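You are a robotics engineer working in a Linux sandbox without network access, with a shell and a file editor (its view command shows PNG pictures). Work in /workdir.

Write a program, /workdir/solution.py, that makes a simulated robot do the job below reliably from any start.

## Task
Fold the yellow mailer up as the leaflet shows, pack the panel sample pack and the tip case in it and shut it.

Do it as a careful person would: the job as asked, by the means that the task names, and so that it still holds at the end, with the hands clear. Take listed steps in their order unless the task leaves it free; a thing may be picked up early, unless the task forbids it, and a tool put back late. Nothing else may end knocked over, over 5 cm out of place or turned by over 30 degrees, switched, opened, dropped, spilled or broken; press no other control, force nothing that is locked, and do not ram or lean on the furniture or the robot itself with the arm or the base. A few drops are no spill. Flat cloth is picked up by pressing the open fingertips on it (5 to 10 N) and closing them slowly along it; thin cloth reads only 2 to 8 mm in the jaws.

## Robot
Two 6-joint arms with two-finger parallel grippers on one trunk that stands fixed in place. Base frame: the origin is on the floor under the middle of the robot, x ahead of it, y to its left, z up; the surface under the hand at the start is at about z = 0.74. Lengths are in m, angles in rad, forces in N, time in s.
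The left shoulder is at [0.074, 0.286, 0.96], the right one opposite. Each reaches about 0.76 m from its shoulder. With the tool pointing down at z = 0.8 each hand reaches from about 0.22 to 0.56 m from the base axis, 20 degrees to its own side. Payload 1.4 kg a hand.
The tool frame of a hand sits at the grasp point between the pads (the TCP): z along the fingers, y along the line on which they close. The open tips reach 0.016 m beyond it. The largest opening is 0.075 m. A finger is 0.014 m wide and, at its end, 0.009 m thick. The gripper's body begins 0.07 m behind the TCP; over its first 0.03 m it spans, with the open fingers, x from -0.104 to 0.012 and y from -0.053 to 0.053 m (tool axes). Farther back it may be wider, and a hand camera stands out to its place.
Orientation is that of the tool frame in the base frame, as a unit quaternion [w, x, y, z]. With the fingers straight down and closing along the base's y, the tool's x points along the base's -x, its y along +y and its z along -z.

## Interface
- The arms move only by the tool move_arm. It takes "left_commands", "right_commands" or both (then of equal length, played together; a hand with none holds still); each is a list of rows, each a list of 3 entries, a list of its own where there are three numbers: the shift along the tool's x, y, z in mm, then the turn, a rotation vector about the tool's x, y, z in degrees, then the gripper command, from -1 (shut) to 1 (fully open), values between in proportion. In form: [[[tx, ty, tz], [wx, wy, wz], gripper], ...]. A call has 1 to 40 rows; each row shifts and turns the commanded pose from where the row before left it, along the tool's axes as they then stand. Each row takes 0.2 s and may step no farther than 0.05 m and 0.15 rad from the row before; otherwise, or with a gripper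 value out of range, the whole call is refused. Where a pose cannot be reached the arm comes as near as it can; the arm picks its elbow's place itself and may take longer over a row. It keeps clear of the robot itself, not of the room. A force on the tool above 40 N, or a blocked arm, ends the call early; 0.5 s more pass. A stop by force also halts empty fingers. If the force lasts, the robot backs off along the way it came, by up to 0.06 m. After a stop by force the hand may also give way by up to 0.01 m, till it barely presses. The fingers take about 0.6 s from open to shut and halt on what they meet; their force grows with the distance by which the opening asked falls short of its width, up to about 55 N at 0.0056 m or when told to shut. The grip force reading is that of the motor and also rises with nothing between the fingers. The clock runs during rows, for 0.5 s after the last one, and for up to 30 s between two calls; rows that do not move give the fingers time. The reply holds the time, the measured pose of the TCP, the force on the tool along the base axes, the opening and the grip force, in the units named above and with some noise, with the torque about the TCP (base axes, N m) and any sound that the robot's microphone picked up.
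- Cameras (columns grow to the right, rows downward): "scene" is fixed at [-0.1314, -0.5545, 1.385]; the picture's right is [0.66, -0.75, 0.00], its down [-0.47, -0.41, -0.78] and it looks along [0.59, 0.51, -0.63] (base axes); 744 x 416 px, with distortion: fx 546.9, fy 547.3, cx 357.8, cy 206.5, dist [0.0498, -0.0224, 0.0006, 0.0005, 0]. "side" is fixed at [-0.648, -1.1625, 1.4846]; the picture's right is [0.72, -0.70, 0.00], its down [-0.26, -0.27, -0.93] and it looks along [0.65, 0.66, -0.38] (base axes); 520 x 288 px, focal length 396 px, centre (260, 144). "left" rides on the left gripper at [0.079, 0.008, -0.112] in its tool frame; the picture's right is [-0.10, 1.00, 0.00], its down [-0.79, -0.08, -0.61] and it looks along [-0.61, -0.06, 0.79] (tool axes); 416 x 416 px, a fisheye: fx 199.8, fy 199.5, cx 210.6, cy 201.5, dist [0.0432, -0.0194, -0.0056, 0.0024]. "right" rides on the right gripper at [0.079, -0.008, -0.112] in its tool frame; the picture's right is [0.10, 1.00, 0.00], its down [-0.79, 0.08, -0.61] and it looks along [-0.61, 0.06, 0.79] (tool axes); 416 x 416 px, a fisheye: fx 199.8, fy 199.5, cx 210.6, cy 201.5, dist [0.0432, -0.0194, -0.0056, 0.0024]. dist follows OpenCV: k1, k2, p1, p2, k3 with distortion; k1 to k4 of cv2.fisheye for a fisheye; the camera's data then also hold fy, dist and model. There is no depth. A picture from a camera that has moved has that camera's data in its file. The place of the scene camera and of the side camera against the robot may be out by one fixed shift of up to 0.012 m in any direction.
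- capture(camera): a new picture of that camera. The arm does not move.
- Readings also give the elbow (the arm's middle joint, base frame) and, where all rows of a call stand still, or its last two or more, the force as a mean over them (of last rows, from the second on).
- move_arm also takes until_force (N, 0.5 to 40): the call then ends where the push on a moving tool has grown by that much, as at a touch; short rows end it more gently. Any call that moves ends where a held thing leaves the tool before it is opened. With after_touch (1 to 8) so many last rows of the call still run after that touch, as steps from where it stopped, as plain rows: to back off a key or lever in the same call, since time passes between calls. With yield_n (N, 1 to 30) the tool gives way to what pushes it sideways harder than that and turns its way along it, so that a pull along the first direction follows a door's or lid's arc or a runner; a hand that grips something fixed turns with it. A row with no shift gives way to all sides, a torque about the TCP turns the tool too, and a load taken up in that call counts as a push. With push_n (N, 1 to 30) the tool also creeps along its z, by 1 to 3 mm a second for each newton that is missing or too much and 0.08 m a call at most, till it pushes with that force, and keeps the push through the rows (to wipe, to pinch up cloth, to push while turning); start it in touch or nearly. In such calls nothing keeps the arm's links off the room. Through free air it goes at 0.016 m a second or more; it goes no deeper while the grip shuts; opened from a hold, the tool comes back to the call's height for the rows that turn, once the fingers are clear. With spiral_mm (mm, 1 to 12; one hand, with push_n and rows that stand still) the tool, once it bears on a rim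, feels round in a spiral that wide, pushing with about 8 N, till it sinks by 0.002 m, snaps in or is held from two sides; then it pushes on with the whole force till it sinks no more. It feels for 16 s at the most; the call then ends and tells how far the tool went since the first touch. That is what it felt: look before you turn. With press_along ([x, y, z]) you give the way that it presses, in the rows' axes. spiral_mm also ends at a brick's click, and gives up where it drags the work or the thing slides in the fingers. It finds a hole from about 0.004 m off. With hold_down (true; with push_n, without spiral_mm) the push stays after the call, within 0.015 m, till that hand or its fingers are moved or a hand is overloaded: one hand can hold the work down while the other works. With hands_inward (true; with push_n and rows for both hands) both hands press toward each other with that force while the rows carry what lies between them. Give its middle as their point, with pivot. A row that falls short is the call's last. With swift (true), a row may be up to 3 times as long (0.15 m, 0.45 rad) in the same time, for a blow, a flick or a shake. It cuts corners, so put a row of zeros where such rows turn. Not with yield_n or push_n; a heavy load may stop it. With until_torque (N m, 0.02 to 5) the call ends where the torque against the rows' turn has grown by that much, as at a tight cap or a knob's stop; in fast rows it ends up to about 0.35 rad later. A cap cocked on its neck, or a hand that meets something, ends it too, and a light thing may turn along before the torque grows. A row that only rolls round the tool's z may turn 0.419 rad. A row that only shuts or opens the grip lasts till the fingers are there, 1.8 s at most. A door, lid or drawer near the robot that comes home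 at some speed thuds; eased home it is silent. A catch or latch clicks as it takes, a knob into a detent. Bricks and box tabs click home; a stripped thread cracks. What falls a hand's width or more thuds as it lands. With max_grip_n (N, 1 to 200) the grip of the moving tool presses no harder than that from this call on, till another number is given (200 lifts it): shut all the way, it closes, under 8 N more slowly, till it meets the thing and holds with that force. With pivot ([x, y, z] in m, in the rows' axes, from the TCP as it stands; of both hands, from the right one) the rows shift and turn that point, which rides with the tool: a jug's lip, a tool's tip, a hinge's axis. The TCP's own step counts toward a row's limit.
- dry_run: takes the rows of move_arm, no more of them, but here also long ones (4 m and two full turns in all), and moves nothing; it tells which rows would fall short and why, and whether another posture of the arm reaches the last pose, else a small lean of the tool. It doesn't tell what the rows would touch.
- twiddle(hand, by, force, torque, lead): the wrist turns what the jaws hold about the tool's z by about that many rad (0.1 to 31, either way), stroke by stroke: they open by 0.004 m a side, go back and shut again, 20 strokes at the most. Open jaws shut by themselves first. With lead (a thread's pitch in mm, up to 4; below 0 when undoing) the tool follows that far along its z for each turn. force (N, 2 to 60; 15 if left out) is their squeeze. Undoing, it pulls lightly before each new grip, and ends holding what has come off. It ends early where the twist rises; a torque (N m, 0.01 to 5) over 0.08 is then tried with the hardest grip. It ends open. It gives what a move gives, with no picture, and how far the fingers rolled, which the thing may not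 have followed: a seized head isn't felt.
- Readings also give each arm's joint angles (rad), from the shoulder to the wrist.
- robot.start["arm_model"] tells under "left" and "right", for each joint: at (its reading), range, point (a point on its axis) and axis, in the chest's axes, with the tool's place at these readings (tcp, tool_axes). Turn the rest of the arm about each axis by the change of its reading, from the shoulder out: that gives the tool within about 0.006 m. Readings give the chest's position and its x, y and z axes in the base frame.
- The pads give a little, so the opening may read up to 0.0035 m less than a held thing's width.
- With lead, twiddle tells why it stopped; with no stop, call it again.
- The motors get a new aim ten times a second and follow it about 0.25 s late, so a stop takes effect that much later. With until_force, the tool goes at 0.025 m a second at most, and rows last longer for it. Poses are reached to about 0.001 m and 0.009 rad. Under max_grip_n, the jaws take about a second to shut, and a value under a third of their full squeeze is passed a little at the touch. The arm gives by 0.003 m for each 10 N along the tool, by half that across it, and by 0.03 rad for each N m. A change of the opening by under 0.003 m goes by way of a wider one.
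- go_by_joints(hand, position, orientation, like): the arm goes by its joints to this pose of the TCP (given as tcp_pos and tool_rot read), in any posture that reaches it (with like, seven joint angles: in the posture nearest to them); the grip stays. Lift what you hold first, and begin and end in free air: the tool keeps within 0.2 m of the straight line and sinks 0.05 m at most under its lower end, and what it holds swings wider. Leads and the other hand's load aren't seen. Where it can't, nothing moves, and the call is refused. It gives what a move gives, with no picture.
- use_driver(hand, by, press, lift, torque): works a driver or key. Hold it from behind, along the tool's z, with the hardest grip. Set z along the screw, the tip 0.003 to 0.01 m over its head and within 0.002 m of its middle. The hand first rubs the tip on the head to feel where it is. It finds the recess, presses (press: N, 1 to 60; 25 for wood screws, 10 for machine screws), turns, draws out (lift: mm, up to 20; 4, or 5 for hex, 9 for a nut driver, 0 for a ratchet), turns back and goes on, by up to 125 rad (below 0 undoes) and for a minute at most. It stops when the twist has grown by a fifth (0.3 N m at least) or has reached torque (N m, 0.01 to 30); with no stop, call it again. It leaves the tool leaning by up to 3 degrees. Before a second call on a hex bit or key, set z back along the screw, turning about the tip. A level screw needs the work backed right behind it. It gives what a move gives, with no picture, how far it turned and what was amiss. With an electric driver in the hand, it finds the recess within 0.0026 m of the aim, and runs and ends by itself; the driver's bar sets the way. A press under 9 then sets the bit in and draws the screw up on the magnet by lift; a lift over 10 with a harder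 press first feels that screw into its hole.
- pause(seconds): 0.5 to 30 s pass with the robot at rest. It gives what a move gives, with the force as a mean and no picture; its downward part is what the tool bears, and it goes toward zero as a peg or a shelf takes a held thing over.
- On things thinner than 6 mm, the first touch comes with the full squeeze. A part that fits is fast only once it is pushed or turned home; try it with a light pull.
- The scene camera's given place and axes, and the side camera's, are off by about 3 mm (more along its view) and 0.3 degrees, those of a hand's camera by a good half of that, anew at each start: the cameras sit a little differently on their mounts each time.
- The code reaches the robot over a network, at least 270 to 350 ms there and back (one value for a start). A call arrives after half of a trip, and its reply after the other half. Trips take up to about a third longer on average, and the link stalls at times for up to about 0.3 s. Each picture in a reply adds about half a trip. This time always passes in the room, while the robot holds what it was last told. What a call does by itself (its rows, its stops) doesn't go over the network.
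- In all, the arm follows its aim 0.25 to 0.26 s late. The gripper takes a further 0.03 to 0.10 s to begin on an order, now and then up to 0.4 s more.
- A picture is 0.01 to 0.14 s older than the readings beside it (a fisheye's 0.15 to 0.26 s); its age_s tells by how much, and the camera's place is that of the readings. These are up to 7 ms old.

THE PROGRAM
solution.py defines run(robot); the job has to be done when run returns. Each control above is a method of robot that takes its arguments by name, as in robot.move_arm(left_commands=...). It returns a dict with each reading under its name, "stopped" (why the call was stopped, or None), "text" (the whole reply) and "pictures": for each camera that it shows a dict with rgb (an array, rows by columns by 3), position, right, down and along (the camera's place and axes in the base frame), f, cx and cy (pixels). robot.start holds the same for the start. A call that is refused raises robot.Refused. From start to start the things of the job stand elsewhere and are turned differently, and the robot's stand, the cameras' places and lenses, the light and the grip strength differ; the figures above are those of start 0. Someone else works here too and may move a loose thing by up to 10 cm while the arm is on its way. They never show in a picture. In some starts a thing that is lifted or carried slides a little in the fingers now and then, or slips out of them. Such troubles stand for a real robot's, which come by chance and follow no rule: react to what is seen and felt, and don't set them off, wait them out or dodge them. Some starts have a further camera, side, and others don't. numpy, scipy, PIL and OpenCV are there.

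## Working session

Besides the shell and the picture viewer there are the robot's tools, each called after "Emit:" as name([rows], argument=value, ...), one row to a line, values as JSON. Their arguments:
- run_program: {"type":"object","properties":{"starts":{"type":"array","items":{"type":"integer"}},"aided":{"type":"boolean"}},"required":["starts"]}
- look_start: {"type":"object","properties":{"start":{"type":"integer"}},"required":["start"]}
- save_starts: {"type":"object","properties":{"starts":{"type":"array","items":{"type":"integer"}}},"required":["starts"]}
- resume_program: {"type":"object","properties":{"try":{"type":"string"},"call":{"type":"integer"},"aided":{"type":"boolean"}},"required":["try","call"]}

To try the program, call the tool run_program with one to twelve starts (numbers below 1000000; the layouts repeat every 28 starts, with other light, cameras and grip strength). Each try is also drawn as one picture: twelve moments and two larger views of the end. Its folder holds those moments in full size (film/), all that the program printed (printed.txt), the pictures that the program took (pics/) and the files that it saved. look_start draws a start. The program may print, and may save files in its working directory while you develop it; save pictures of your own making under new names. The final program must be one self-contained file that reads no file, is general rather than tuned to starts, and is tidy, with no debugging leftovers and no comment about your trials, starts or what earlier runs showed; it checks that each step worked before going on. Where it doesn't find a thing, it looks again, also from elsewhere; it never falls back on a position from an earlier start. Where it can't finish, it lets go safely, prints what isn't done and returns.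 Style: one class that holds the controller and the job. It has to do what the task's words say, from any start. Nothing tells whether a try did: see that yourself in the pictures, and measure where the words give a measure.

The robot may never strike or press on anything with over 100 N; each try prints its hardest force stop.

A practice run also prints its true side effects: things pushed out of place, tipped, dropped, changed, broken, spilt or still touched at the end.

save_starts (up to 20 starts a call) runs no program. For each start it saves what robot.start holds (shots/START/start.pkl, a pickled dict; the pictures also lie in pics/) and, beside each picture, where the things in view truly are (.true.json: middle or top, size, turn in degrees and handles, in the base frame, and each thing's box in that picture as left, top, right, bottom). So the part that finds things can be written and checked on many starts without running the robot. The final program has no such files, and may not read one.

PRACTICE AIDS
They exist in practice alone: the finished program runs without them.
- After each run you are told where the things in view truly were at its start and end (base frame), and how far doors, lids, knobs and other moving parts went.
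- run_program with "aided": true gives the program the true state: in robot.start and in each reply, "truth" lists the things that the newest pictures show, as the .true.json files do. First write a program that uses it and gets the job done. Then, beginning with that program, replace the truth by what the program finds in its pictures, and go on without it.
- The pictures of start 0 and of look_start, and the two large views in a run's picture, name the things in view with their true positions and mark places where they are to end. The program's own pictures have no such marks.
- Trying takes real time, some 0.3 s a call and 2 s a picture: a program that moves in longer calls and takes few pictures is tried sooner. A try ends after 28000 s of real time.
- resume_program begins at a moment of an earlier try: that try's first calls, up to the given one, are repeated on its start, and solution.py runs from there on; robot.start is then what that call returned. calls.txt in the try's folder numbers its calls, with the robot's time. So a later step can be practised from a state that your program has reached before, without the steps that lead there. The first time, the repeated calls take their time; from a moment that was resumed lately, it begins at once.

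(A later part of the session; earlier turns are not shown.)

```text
truly, at the start (base frame, m): yellow mailer middle [0.253, -0.22, 0.741], turned -111.0 degrees; panel sample pack middle [0.472, -0.032, 0.749], turned -151.0 degrees; yellow mailer inside top [0.257, -0.222, 0.743], turned -111.0 degrees; tip case middle [0.552, -0.1, 0.748], turned -139.0 degrees; yellow mailer right back ear middle [0.291, -0.351, 0.741], turned to 0.0 degrees (shut 90.0, open 0.0); yellow mailer right lid wing middle [0.373, -0.371, 0.741], turned to 0.0 degrees (shut 90.0, open 0.0); yellow mailer back wall middle [0.331, -0.25, 0.741], turned to -0.0 degrees (shut 90.0, open 0.0); yellow mailer right outer wall middle [0.211, -0.331, 0.741], turned to -0.0 degrees (shut 90.0, open 0.0); yellow mailer right wall top middle [0.199, -0.362, 0.741], turned to 0.0 degrees (shut 90.0, open 0.0); yellow mailer lid middle [0.408, -0.279, 0.741], turned to -0.0 degrees (shut 90.0, open 0.0); yellow mailer left inner wall middle [0.318, -0.049, 0.741], turned to 0.0 degrees (shut 90.0, open 0.0); yellow mailer left wall top middle [0.306, -0.079, 0.741], turned to 0.0 degrees (shut 90.0, open 0.0); yellow mailer right inner wall middle [0.188, -0.392, 0.741], turned to 0.0 degrees (shut 90.0, open 0.0); yellow mailer left front ear middle [0.214, -0.09, 0.741], turned to -0.0 degrees (shut 90.0, open 0.0); yellow mailer left outer wall middle [0.295, -0.11, 0.741], turned to -0.0 degrees (shut 90.0, open 0.0); yellow mailer right front ear middle [0.138, -0.293, 0.741], turned to -0.0 degrees (shut 90.0, open 0.0)
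truly, at the end (base frame, m): yellow mailer middle [0.429, -0.235, 0.741], turned -99.0 degrees; panel sample pack middle [0.415, -0.239, 0.752], turned 81.0 degrees; yellow mailer inside top [0.433, -0.236, 0.743], turned -99.0 degrees; tip case middle [0.464, -0.245, 0.751], turned -99.0 degrees; yellow mailer right wall top middle [0.416, -0.32, 0.801], turned to 88.4 degrees (shut 90.0, open 0.0); yellow mailer right lid wing middle [0.421, -0.309, 0.777], turned to 98.1 degrees (shut 90.0, open 0.0); yellow mailer right outer wall middle [0.416, -0.323, 0.771], turned to 89.5 degrees (shut 90.0, open 0.0); yellow mailer right inner wall middle [0.417, -0.316, 0.772], turned to 90.9 degrees (shut 90.0, open 0.0); yellow mailer front wall middle [0.376, -0.227, 0.771], turned to 89.4 degrees (shut 90.0, open 0.0); yellow mailer lid middle [0.432, -0.236, 0.798], turned to 93.7 degrees (shut 90.0, open 0.0); yellow mailer tuck flap middle [0.38, -0.227, 0.77], turned to 85.6 degrees (shut 90.0, open 0.0); yellow mailer right back ear middle [0.446, -0.324, 0.77], turned to 89.5 degrees (shut 90.0, open 0.0); driver card middle [0.12, -0.495, 0.76], turned -130.0 degrees; yellow mailer left wall top middle [0.443, -0.151, 0.801], turned to 90.4 degrees (shut 90.0, open 0.0); brake nut middle [0.046, -0.442, 0.747], turned -135.0 degrees; yellow mailer back wall middle [0.483, -0.244, 0.771], turned to 88.8 degrees (shut 90.0, open 0.0)
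truly, parts that move: yellow mailer right back ear turns from 90 (shut) to 0 (open) degrees: 0 at the start, 0 to 0 on the way, 0 at the end; yellow mailer right lid wing turns from 90 (shut) to 0 (open) degrees: 0 at the start, 0 to 0 on the way, 0 at the end; yellow mailer back wall turns from 90 (shut) to 0 (open) degrees: -0 at the start, -0 to -0 on the way, -0 at the end; yellow mailer right outer wall turns from 90 (shut) to 0 (open) degrees: -0 at the start, -0 to -0 on the way, -0 at the end; yellow mailer right wall top turns from 90 (shut) to 0 (open) degrees: 0 at the start, 0 to 0 on the way, -0 at the end; yellow mailer lid turns from 90 (shut) to 0 (open) degrees: -0 at the start, -0 to -0 on the way, -0 at the end; yellow mailer left inner wall turns from 90 (shut) to 0 (open) degrees: 0 at the start, 0 to 0 on the way, 0 at the end; yellow mailer left wall top turns from 90 (shut) to 0 (open) degrees: 0 at the start, 0 to 0 on the way, 0 at the end
While raising the front wall: stopped in row 1 (right hand): the force on the tool passed its limit at 40 N (the readings are from after the stop).
While raising the front wall: stopped in row 1 (right hand): the force on the tool passed its limit at 40 N (the readings are from after the stop).
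While folding the back wall: the sample pack has moved.
While folding the back wall: the tip case has moved.
The mailer is folded, packed and shut.

start 111: the program ran to its end; ended at 1467 s after 639 calls; force stops 0; side effects: sh card was pushed out of place; sh knob was pushed out of place; picture: runs/098_start111/film.png
truly, at the start (base frame, m): yellow mailer middle [0.236, -0.142, 0.741], turned -167.0 degrees; panel sample pack middle [0.52, -0.019, 0.749], turned -46.0 degrees; yellow mailer inside top [0.237, -0.145, 0.743], turned -167.0 degrees; tip case middle [0.6, -0.097, 0.748], turned 159.0 degrees; yellow mailer left front ear middle [0.324, -0.037, 0.741], turned to -0.0 degrees (shut 90.0, open 0.0); yellow mailer front wall middle [0.218, -0.06, 0.741], turned to 0.0 degrees (shut 90.0, open 0.0); yellow mailer left back ear middle [0.36, -0.197, 0.741], turned to 0.0 degrees (shut 90.0, open 0.0); yellow mailer left lid wing middle [0.369, -0.281, 0.741], turned to 0.0 degrees (shut 90.0, open 0.0); yellow mailer back wall middle [0.255, -0.223, 0.741], turned to -0.0 degrees (shut 90.0, open 0.0); yellow mailer lid middle [0.273, -0.303, 0.741], turned to -0.0 degrees (shut 90.0, open 0.0); yellow mailer left outer wall middle [0.351, -0.115, 0.741], turned to -0.0 degrees (shut 90.0, open 0.0); yellow mailer left wall top middle [0.383, -0.108, 0.741], turned to 0.0 degrees (shut 90.0, open 0.0); yellow mailer tuck flap middle [0.29, -0.379, 0.741], turned to -0.0 degrees (shut 90.0, open 0.0); yellow mailer left inner wall middle [0.415, -0.101, 0.741], turned to 0.0 degrees (shut 90.0, open 0.0); yellow mailer right lid wing middle [0.177, -0.325, 0.741], turned to 0.0 degrees (shut 90.0, open 0.0); yellow mailer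 right back ear middle [0.149, -0.246, 0.741], turned to 0.0 degrees (shut 90.0, open 0.0)
truly, at the end (base frame, m): yellow mailer middle [0.425, -0.147, 0.741], turned -86.0 degrees; panel sample pack middle [0.411, -0.154, 0.752], turned -86.0 degrees; yellow mailer inside top [0.429, -0.147, 0.743], turned -86.0 degrees; tip case middle [0.462, -0.145, 0.751], turned 93.0 degrees; driver card middle [0.175, -0.451, 0.76], turned -95.0 degrees; yellow mailer right wall top middle [0.431, -0.232, 0.801], turned to 86.2 degrees (shut 90.0, open 0.0); yellow mailer right front ear middle [0.398, -0.234, 0.771], turned to 89.4 degrees (shut 90.0, open 0.0); brake nut middle [0.1, -0.364, 0.747], turned -97.0 degrees; wire spool middle [0.124, -0.477, 0.757], turned -135.0 degrees; yellow mailer right outer wall middle [0.431, -0.235, 0.771], turned to 89.5 degrees (shut 90.0, open 0.0); yellow mailer right inner wall middle [0.43, -0.228, 0.772], turned to 93.0 degrees (shut 90.0, open 0.0); yellow mailer right lid wing middle [0.434, -0.22, 0.777], turned to 98.3 degrees (shut 90.0, open 0.0); yellow mailer front wall middle [0.369, -0.15, 0.771], turned to 85.2 degrees (shut 90.0, open 0.0); yellow mailer tuck flap middle [0.375, -0.15, 0.77], turned to 84.7 degrees (shut 90.0, open 0.0); yellow mailer lid middle [0.429, -0.147, 0.798], turned to 94.4 degrees (shut 90.0, open 0.0); pressure washer middle [0.046, -0.414, 0.744], turned -135.0 degrees
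truly, parts that move: yellow mailer left front ear turns from 90 (shut) to 0 (open) degrees: -0 at the start, -0 to -0 on the way, 0 at the end; yellow mailer front wall turns from 90 (shut) to 0 (open) degrees: 0 at the start, 0 to 0.1 on the way, 0.1 at the end; yellow mailer left back ear turns from 90 (shut) to 0 (open) degrees: 0 at the start, 0 to 0 on the way, 0 at the end; yellow mailer left lid wing turns from 90 (shut) to 0 (open) degrees: 0 at the start, 0 to 0 on the way, 0 at the end; yellow mailer back wall turns from 90 (shut) to 0 (open) degrees: -0 at the start, -0 to -0 on the way, -0 at the end; yellow mailer lid turns from 90 (shut) to 0 (open) degrees: -0 at the start, -0 to -0 on the way, -0 at the end; yellow mailer left outer wall turns from 90 (shut) to 0 (open) degrees: -0 at the start, -0 to 0.2 on the way, 0.2 at the end; yellow mailer left wall top turns from 90 (shut) to 0 (open) degrees: 0 at the start, 0 to 0 on the way, 0 at the end
The mailer is folded, packed and shut.
```

```bash
cd /workdir; cat mont.py; ls runs/098_start86 runs/098_start86/film; for s in 86 102 107 111; do wc -l runs/098_start$s/calls.txt; ls runs/098_start$s/pics | wc -l; done
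```

```text
"montage of a run's pictures: mont.py RUN n1 n2 .. (call numbers); scene pictures are cropped round the box"
import sys,glob,json,cv2,numpy as np
d=sorted(glob.glob(f'/workdir/runs/{sys.argv[1]}*'),key=len)[0]; fs=sorted(glob.glob(d+'/pics/*.png')); T=[]
fs=[f for f in fs if not f.split('/')[-1].startswith('000')]; cs=[int(l.split()[0]) for l in open(d+'/calls.txt') if 'capture' in l]; N=dict(zip(fs,cs))
for a in sys.argv[2:]:
    f=glob.glob(d+f'/film/{a[1:]}*')[0] if a[0]=='f' else min(N,key=lambda f:abs(N[f]-int(a)))
    im=cv2.imread(f)
    if im.shape[1]>im.shape[0]:
        y=(np.minimum(im[...,2],im[...,1]).astype(int)-im[...,0]>50); y[:,int(.62*im.shape[1]):]=0; r,c=np.nonzero(y); S=int(im.shape[0]*.62)
        r0=int(np.clip(np.median(r)-S*.58,0,im.shape[0]-S)); c0=int(np.clip(np.median(c)-S/2,0,im.shape[1]-S)); im=im[r0:r0+S,c0:c0+S]
    im=cv2.resize(im,(340,340),interpolation=cv2.INTER_CUBIC); cv2.putText(im,str(N.get(f,a))+f.split('/')[-1][3:9],(4,14),0,.5,(0,0,255),1); T.append(im)
n=min(4,len(T)); T+=[0*T[0]]*(-len(T)%n)
cv2.imwrite('/workdir/v/m.png',np.vstack([np.hstack(T[i:i+n]) for i in range(0,len(T),n)]))
runs/098_start86:
calls.txt
film
film.png
pics
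printed.txt
solution.py

runs/098_start86/film:
00_0s.png
01_64s.png
02_133s.png
03_222s.png
04_360s.png
05_565s.png
06_866s.png
07_1067s.png
08_1322s.png
09_1633s.png
10_2020s.png
11_2361s.png
1035 runs/098_start86/calls.txt
674
584 runs/098_start102/calls.txt
306
1493 runs/098_start107/calls.txt
476
639 runs/098_start111/calls.txt
260
```

View /workdir/runs/098_start86/film.png

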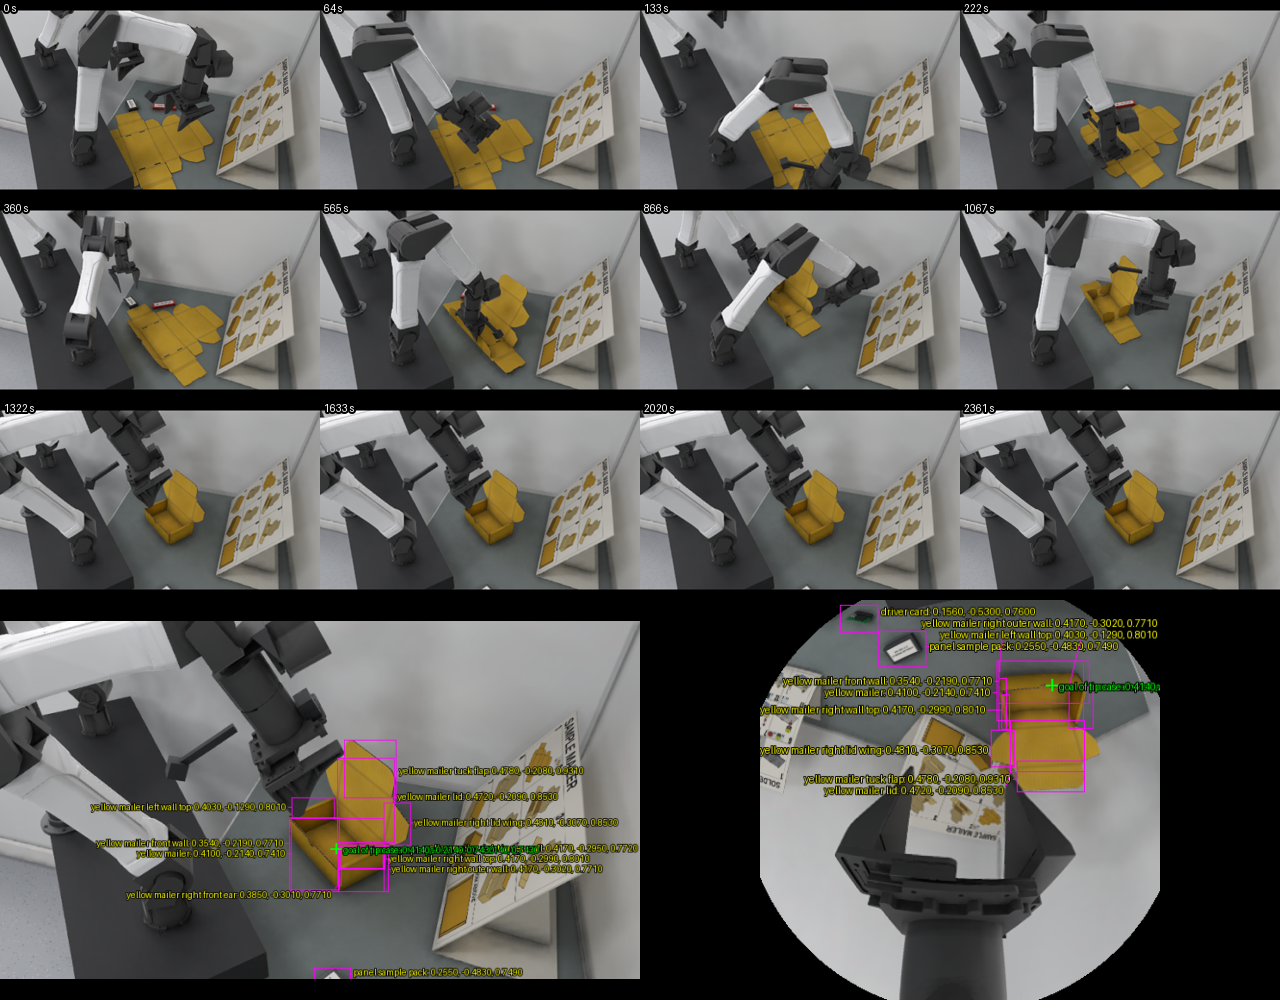

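View /workdir/runs/098_start107/film.png

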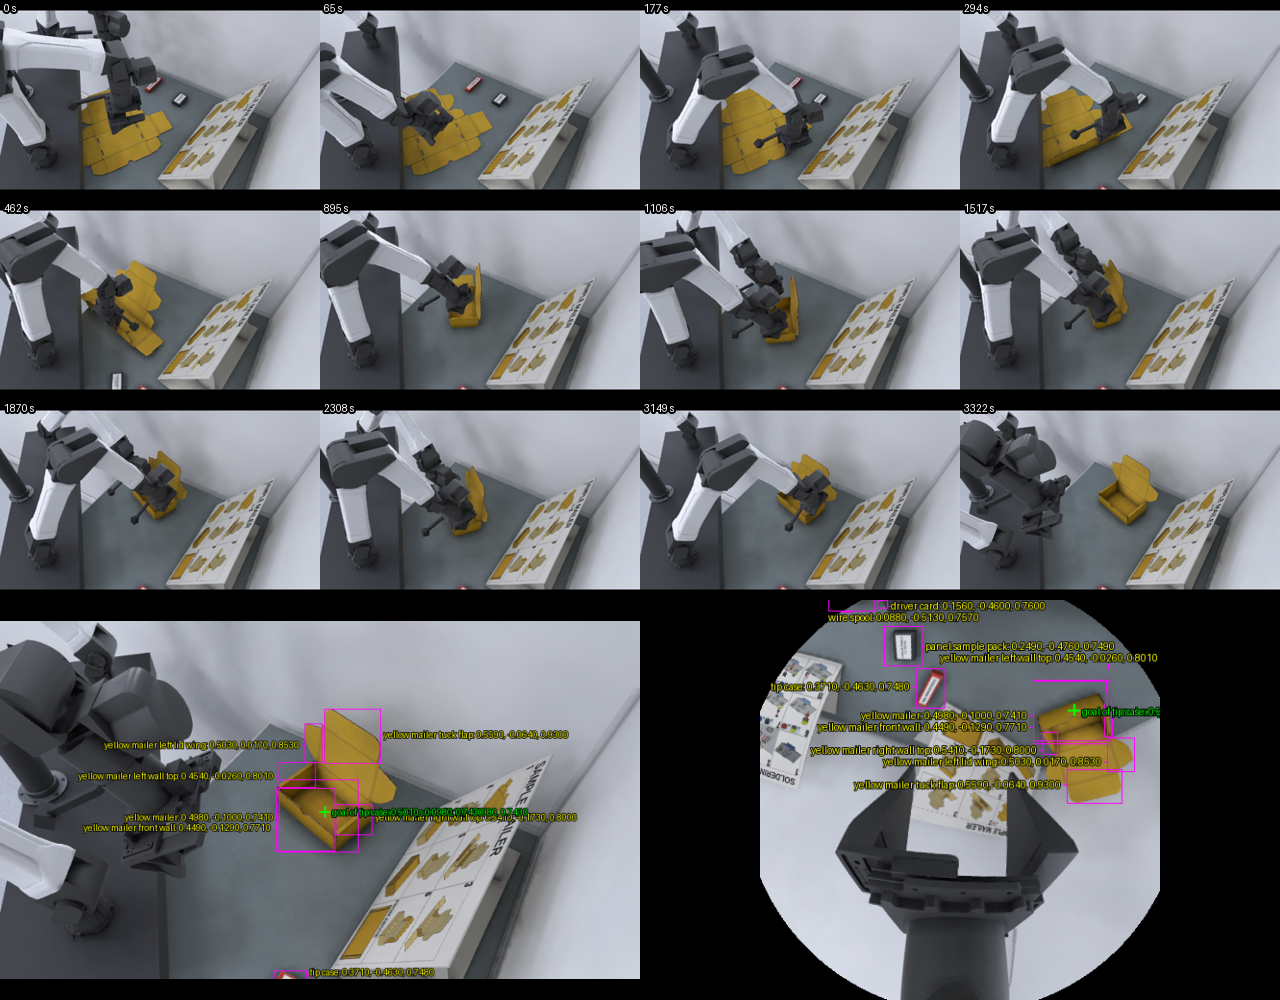

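View /workdir/runs/098_start111/film.png

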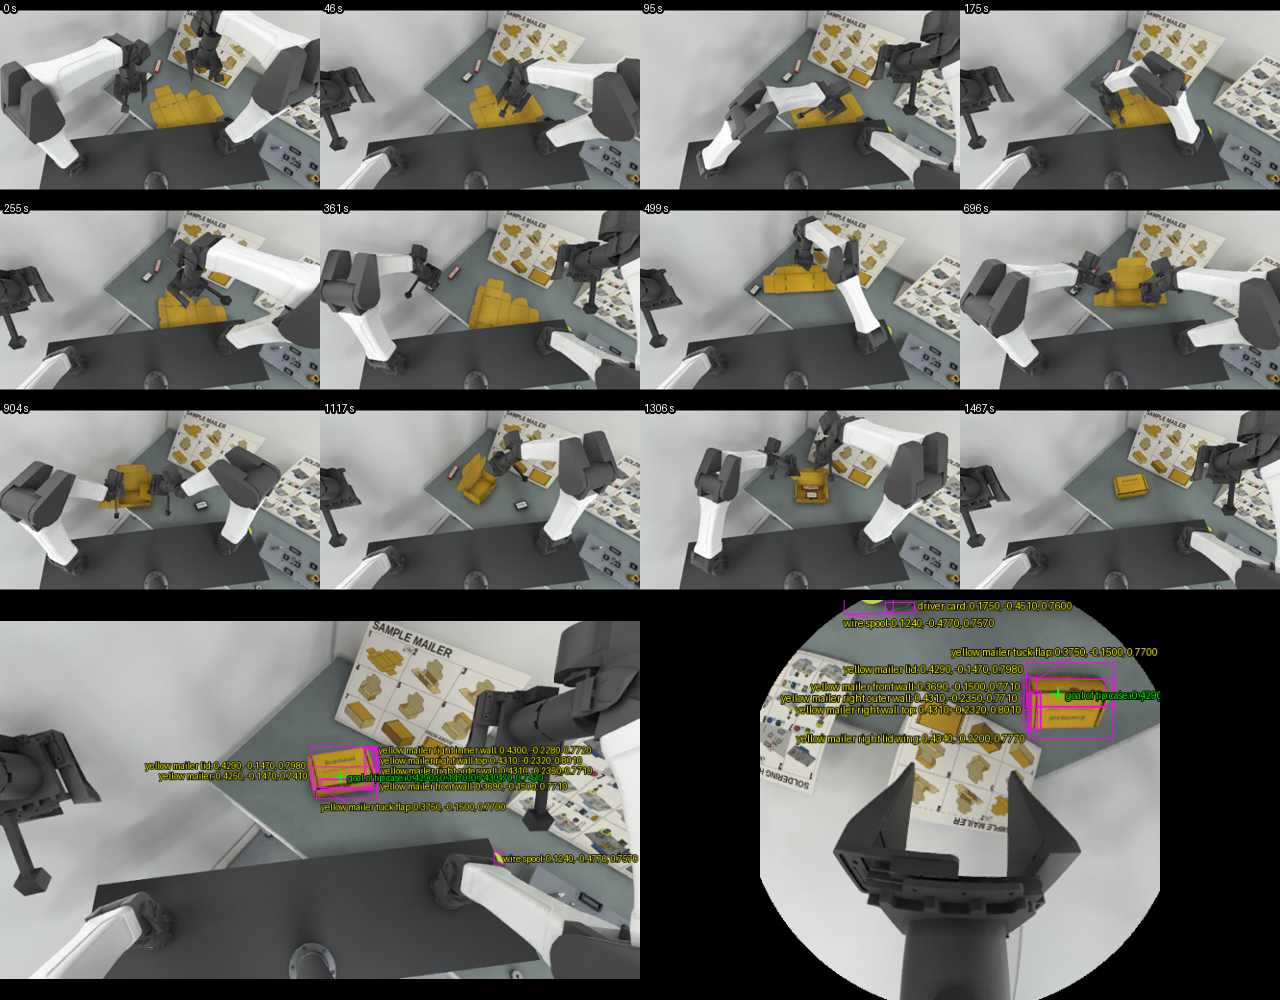

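View /workdir/runs/098_start102/film.png

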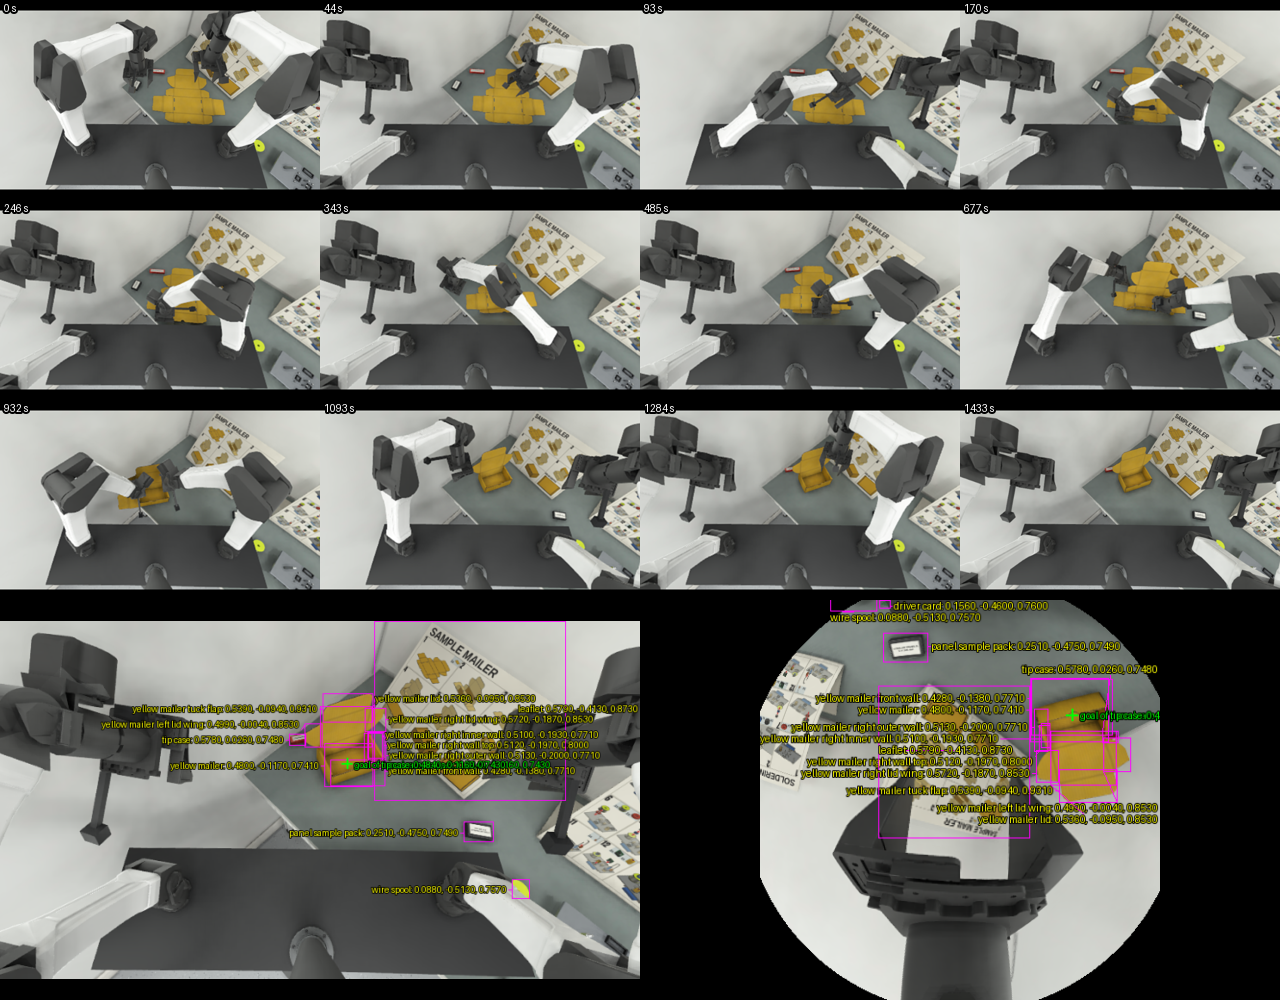

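```bash
cd /workdir && cat > mt.py <<'E'
"mt.py RUN t0 t1 n : montage of pictures between robot times"
import sys,glob,cv2,numpy as np
d='/workdir/runs/'+sys.argv[1]; fs=[f for f in sorted(glob.glob(d+'/pics/*.png'),key=lambda f:int(f.split('/')[-1].split('_')[0])) if not f.split('/')[-1].startswith('000')]
cs=[(int(l.split()[0]),float(l.split()[1])) for l in open(d+'/calls.txt') if 'capture' in l]
sel=[(f,c) for f,c in zip(fs,cs) if float(sys.argv[2])<=c[1]<=float(sys.argv[3])]; n=int(sys.argv[4])
if len(sel)>n: sel=[sel[int(i)] for i in np.linspace(0,len(sel)-1,n)]
T=[]
for f,c in sel:
    im=cv2.resize(cv2.imread(f),(300,300),interpolation=cv2.INTER_AREA)[:230]; cv2.putText(im,'#%d %ds %s'%(*c,f.split('_')[-1][0]),(4,14),0,.5,(0,0,255),1); T.append(im)
k=5; T+=[0*T[0]]*(-len(T)%k)
cv2.imwrite('/workdir/v/%s.png'%(sys.argv[5] if len(sys.argv)>5 else 'm'),np.vstack([np.hstack(T[i:i+k]) for i in range(0,len(T),k)]))
E
python3 mt.py 098_start86 340 1000 30 a; python3 mt.py 098_start102 280 1150 30 b; grep -h "seated" runs/09[2-7]_start*/log.txt | awk '{print $5,$7}' | sed 's/.*,\([0-9]*\) F.*,/\1 /' | sort -n | uniq -c | awk '{printf "%s:%s/%s ",$1,$2,$3}'; echo; grep -h -B3 -A3 "seated.*,6[2-9] ln" runs/09[2-7]_start*/log.txt | grep "seated\|click\|pinched" | cut -c1-110 | head -50
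```

```text
1:41/10 1:42/7 1:59/17 1:59/18 1:59/21 1:60/16 3:60/17 4:60/18 2:60/19 1:60/22 1:61/14 1:61/15 3:61/16 2:61/17 6:61/18 2:61/20 2:61/21 1:62/16 3:62/17 8:62/18 5:62/19 10:62/20 1:62/21 2:62/22 1:62/23 2:63/18 4:63/19 7:63/20 5:63/21 4:63/22 2:63/24 1:64/17 1:64/18 1:64/19 1:64/20 1:64/23 2:65/19 2:65/20 1:65/21 
pinched w8.6 g55 #349 86,-3,17 ln-1,-34 F-4,1,2 dB0,-0,-3 fe+=90 t+=70 i+=110 be+=90
  #350 heard: click, click
seated w0.1 g43 #361 83,-7,62 ln0,-33 F2,-8,22 t+=93 i+=87
pinched w8.5 g47 #340 83,-4,19 ln-1,-34 F-1,2,1 be+=90 fe+=90 t+=70 i+=110
  #341 heard: click, click
seated w0.1 g37 #352 83,-7,62 ln0,-33 F2,-7,22 be-=91 t+=94 i+=87
  #382 heard: click, click
pinched w8.6 g51 #384 -82,-7,16 ln-1,-33 F3,0,4 dB4,3,-1 t-=81 i-=99 fe-=90
seated w0.1 g39 #395 -83,-6,63 ln0,-33 F-2,-6,19 t-=94 i-=86
pinched w8.3 g58 #353 86,-2,18 ln-2,-35 F-5,3,4 dB-1,-2,-4 be+=90 t+=70 i+=110 fe+=90
  #354 heard: click, click
seated w0.3 g40 #364 82,-6,62 ln0,-34 F1,-8,20 t+=91 i+=90 be-=91
pinched w8.6 g53 #399 85,-1,18 ln-1,-34 F-3,4,2 dB0,-2,-3 F=84 be+=90 t+=70 fe+=90 i+=110
  #400 heard: click, click
seated w0.0 g41 #409 83,-7,63 ln-1,-34 F1,-7,19 B=86 t+=90 i+=91 be-=89
pinched w8.6 g49 #313 83,-3,18 ln-1,-34 F2,-3,1 fe+=90 t+=69 i+=111
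  #314 heard: click, click
seated w0.0 g42 #325 83,-7,62 ln0,-34 F3,-6,19 t+=90 i+=91 be+=90
pinched w8.3 g37 #359 -84,-6,17 ln1,-33 F-4,-3,7 dB1,3,-1 t-=69 i-=111
  #360 heard: click, click
seated w0.0 g42 #371 -84,-7,62 ln0,-34 F-2,-5,20 t-=93 i-=88
pinched w8.8 g48 #459 84,-5,18 ln-1,-34 F-4,2,0 be+=90 fe+=90 t+=70 i+=110
  #460 heard: click, click
seated w0.0 g41 #470 82,-7,63 ln0,-33 F1,-10,22 dB3,1,-0 t+=94 i+=86
pinched w8.4 g44 #495 84,-9,16 ln0,-32 F1,-3,0 dB-2,3,-0 B=87 F=86 fe+=90 t+=70 i+=110
  #496 heard: click, click
seated w0.0 g43 #506 82,-8,63 ln0,-33 F1,-9,22 t+=94 i+=86
pinched w8.5 g47 #332 83,-4,19 ln0,-34 F-1,1,4 dB-2,5,-1 fe+=90 t+=70 F=86 i+=110
  #333 heard: click, click
seated w0.0 g41 #342 82,-8,63 ln0,-33 F3,-7,21 t+=94 i+=86 be-=91
pinched w8.7 g46 #373 -85,-6,18 ln1,-34 F2,2,3 fe-=90 t-=69 i-=111 be-=90
  #374 heard: click, click
seated w0.0 g40 #385 -83,-8,62 ln0,-33 F-2,-7,19 t-=94 i-=87
pinched w8.7 g48 #289 86,-8,16 ln-1,-33 F-7,6,3 dB1,-3,-2 t+=70 i+=110 fe+=90 F=85
  #290 heard: click, click
seated w0.2 g35 #299 83,-6,62 ln0,-33 F3,-11,23 dB3,-1,1 t+=94 i+=87
pinched w8.6 g50 #330 -82,-7,17 ln0,-34 F1,1,8 dB3,1,-0 fe-=90 t-=69 i-=111
  #331 heard: click, click
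seated w0.0 g35 #340 -82,-7,63 ln0,-34 F-3,-7,21 t-=94 i-=86
pinched w8.5 g45 #382 86,-3,18 ln-1,-34 F-6,5,0 dB-1,-5,-3 fe+=90 be+=90 t+=70 i+=110
  #383 heard: click, click
seated w0.1 g44 #394 81,-5,63 ln0,-33 F1,-7,22 dB-3,-1,-0 t+=94 i+=86
pinched w8.4 g56 #473 84,-7,17 ln-1,-34 F-3,0,7 dB0,4,-1 be-=92 F=86 be+=90 fe+=90 t+=70 i+=110
  #474 heard: click, click
seated w0.0 g43 #485 82,-7,64 ln0,-33 F1,-8,19 t+=94 i+=86
pinched w8.3 g58 #332 86,-3,18 ln-1,-34 F-6,6,0 be+=90 t+=70 i+=110 fe+=90
  #333 heard: click, click
seated w0.0 g43 #342 82,-6,63 ln0,-33 F2,-7,21 t+=93 i+=87
pinched w8.6 g59 #382 87,-8,15 ln-1,-33 F-1,2,0 t+=78
  #383 heard: click, click
```

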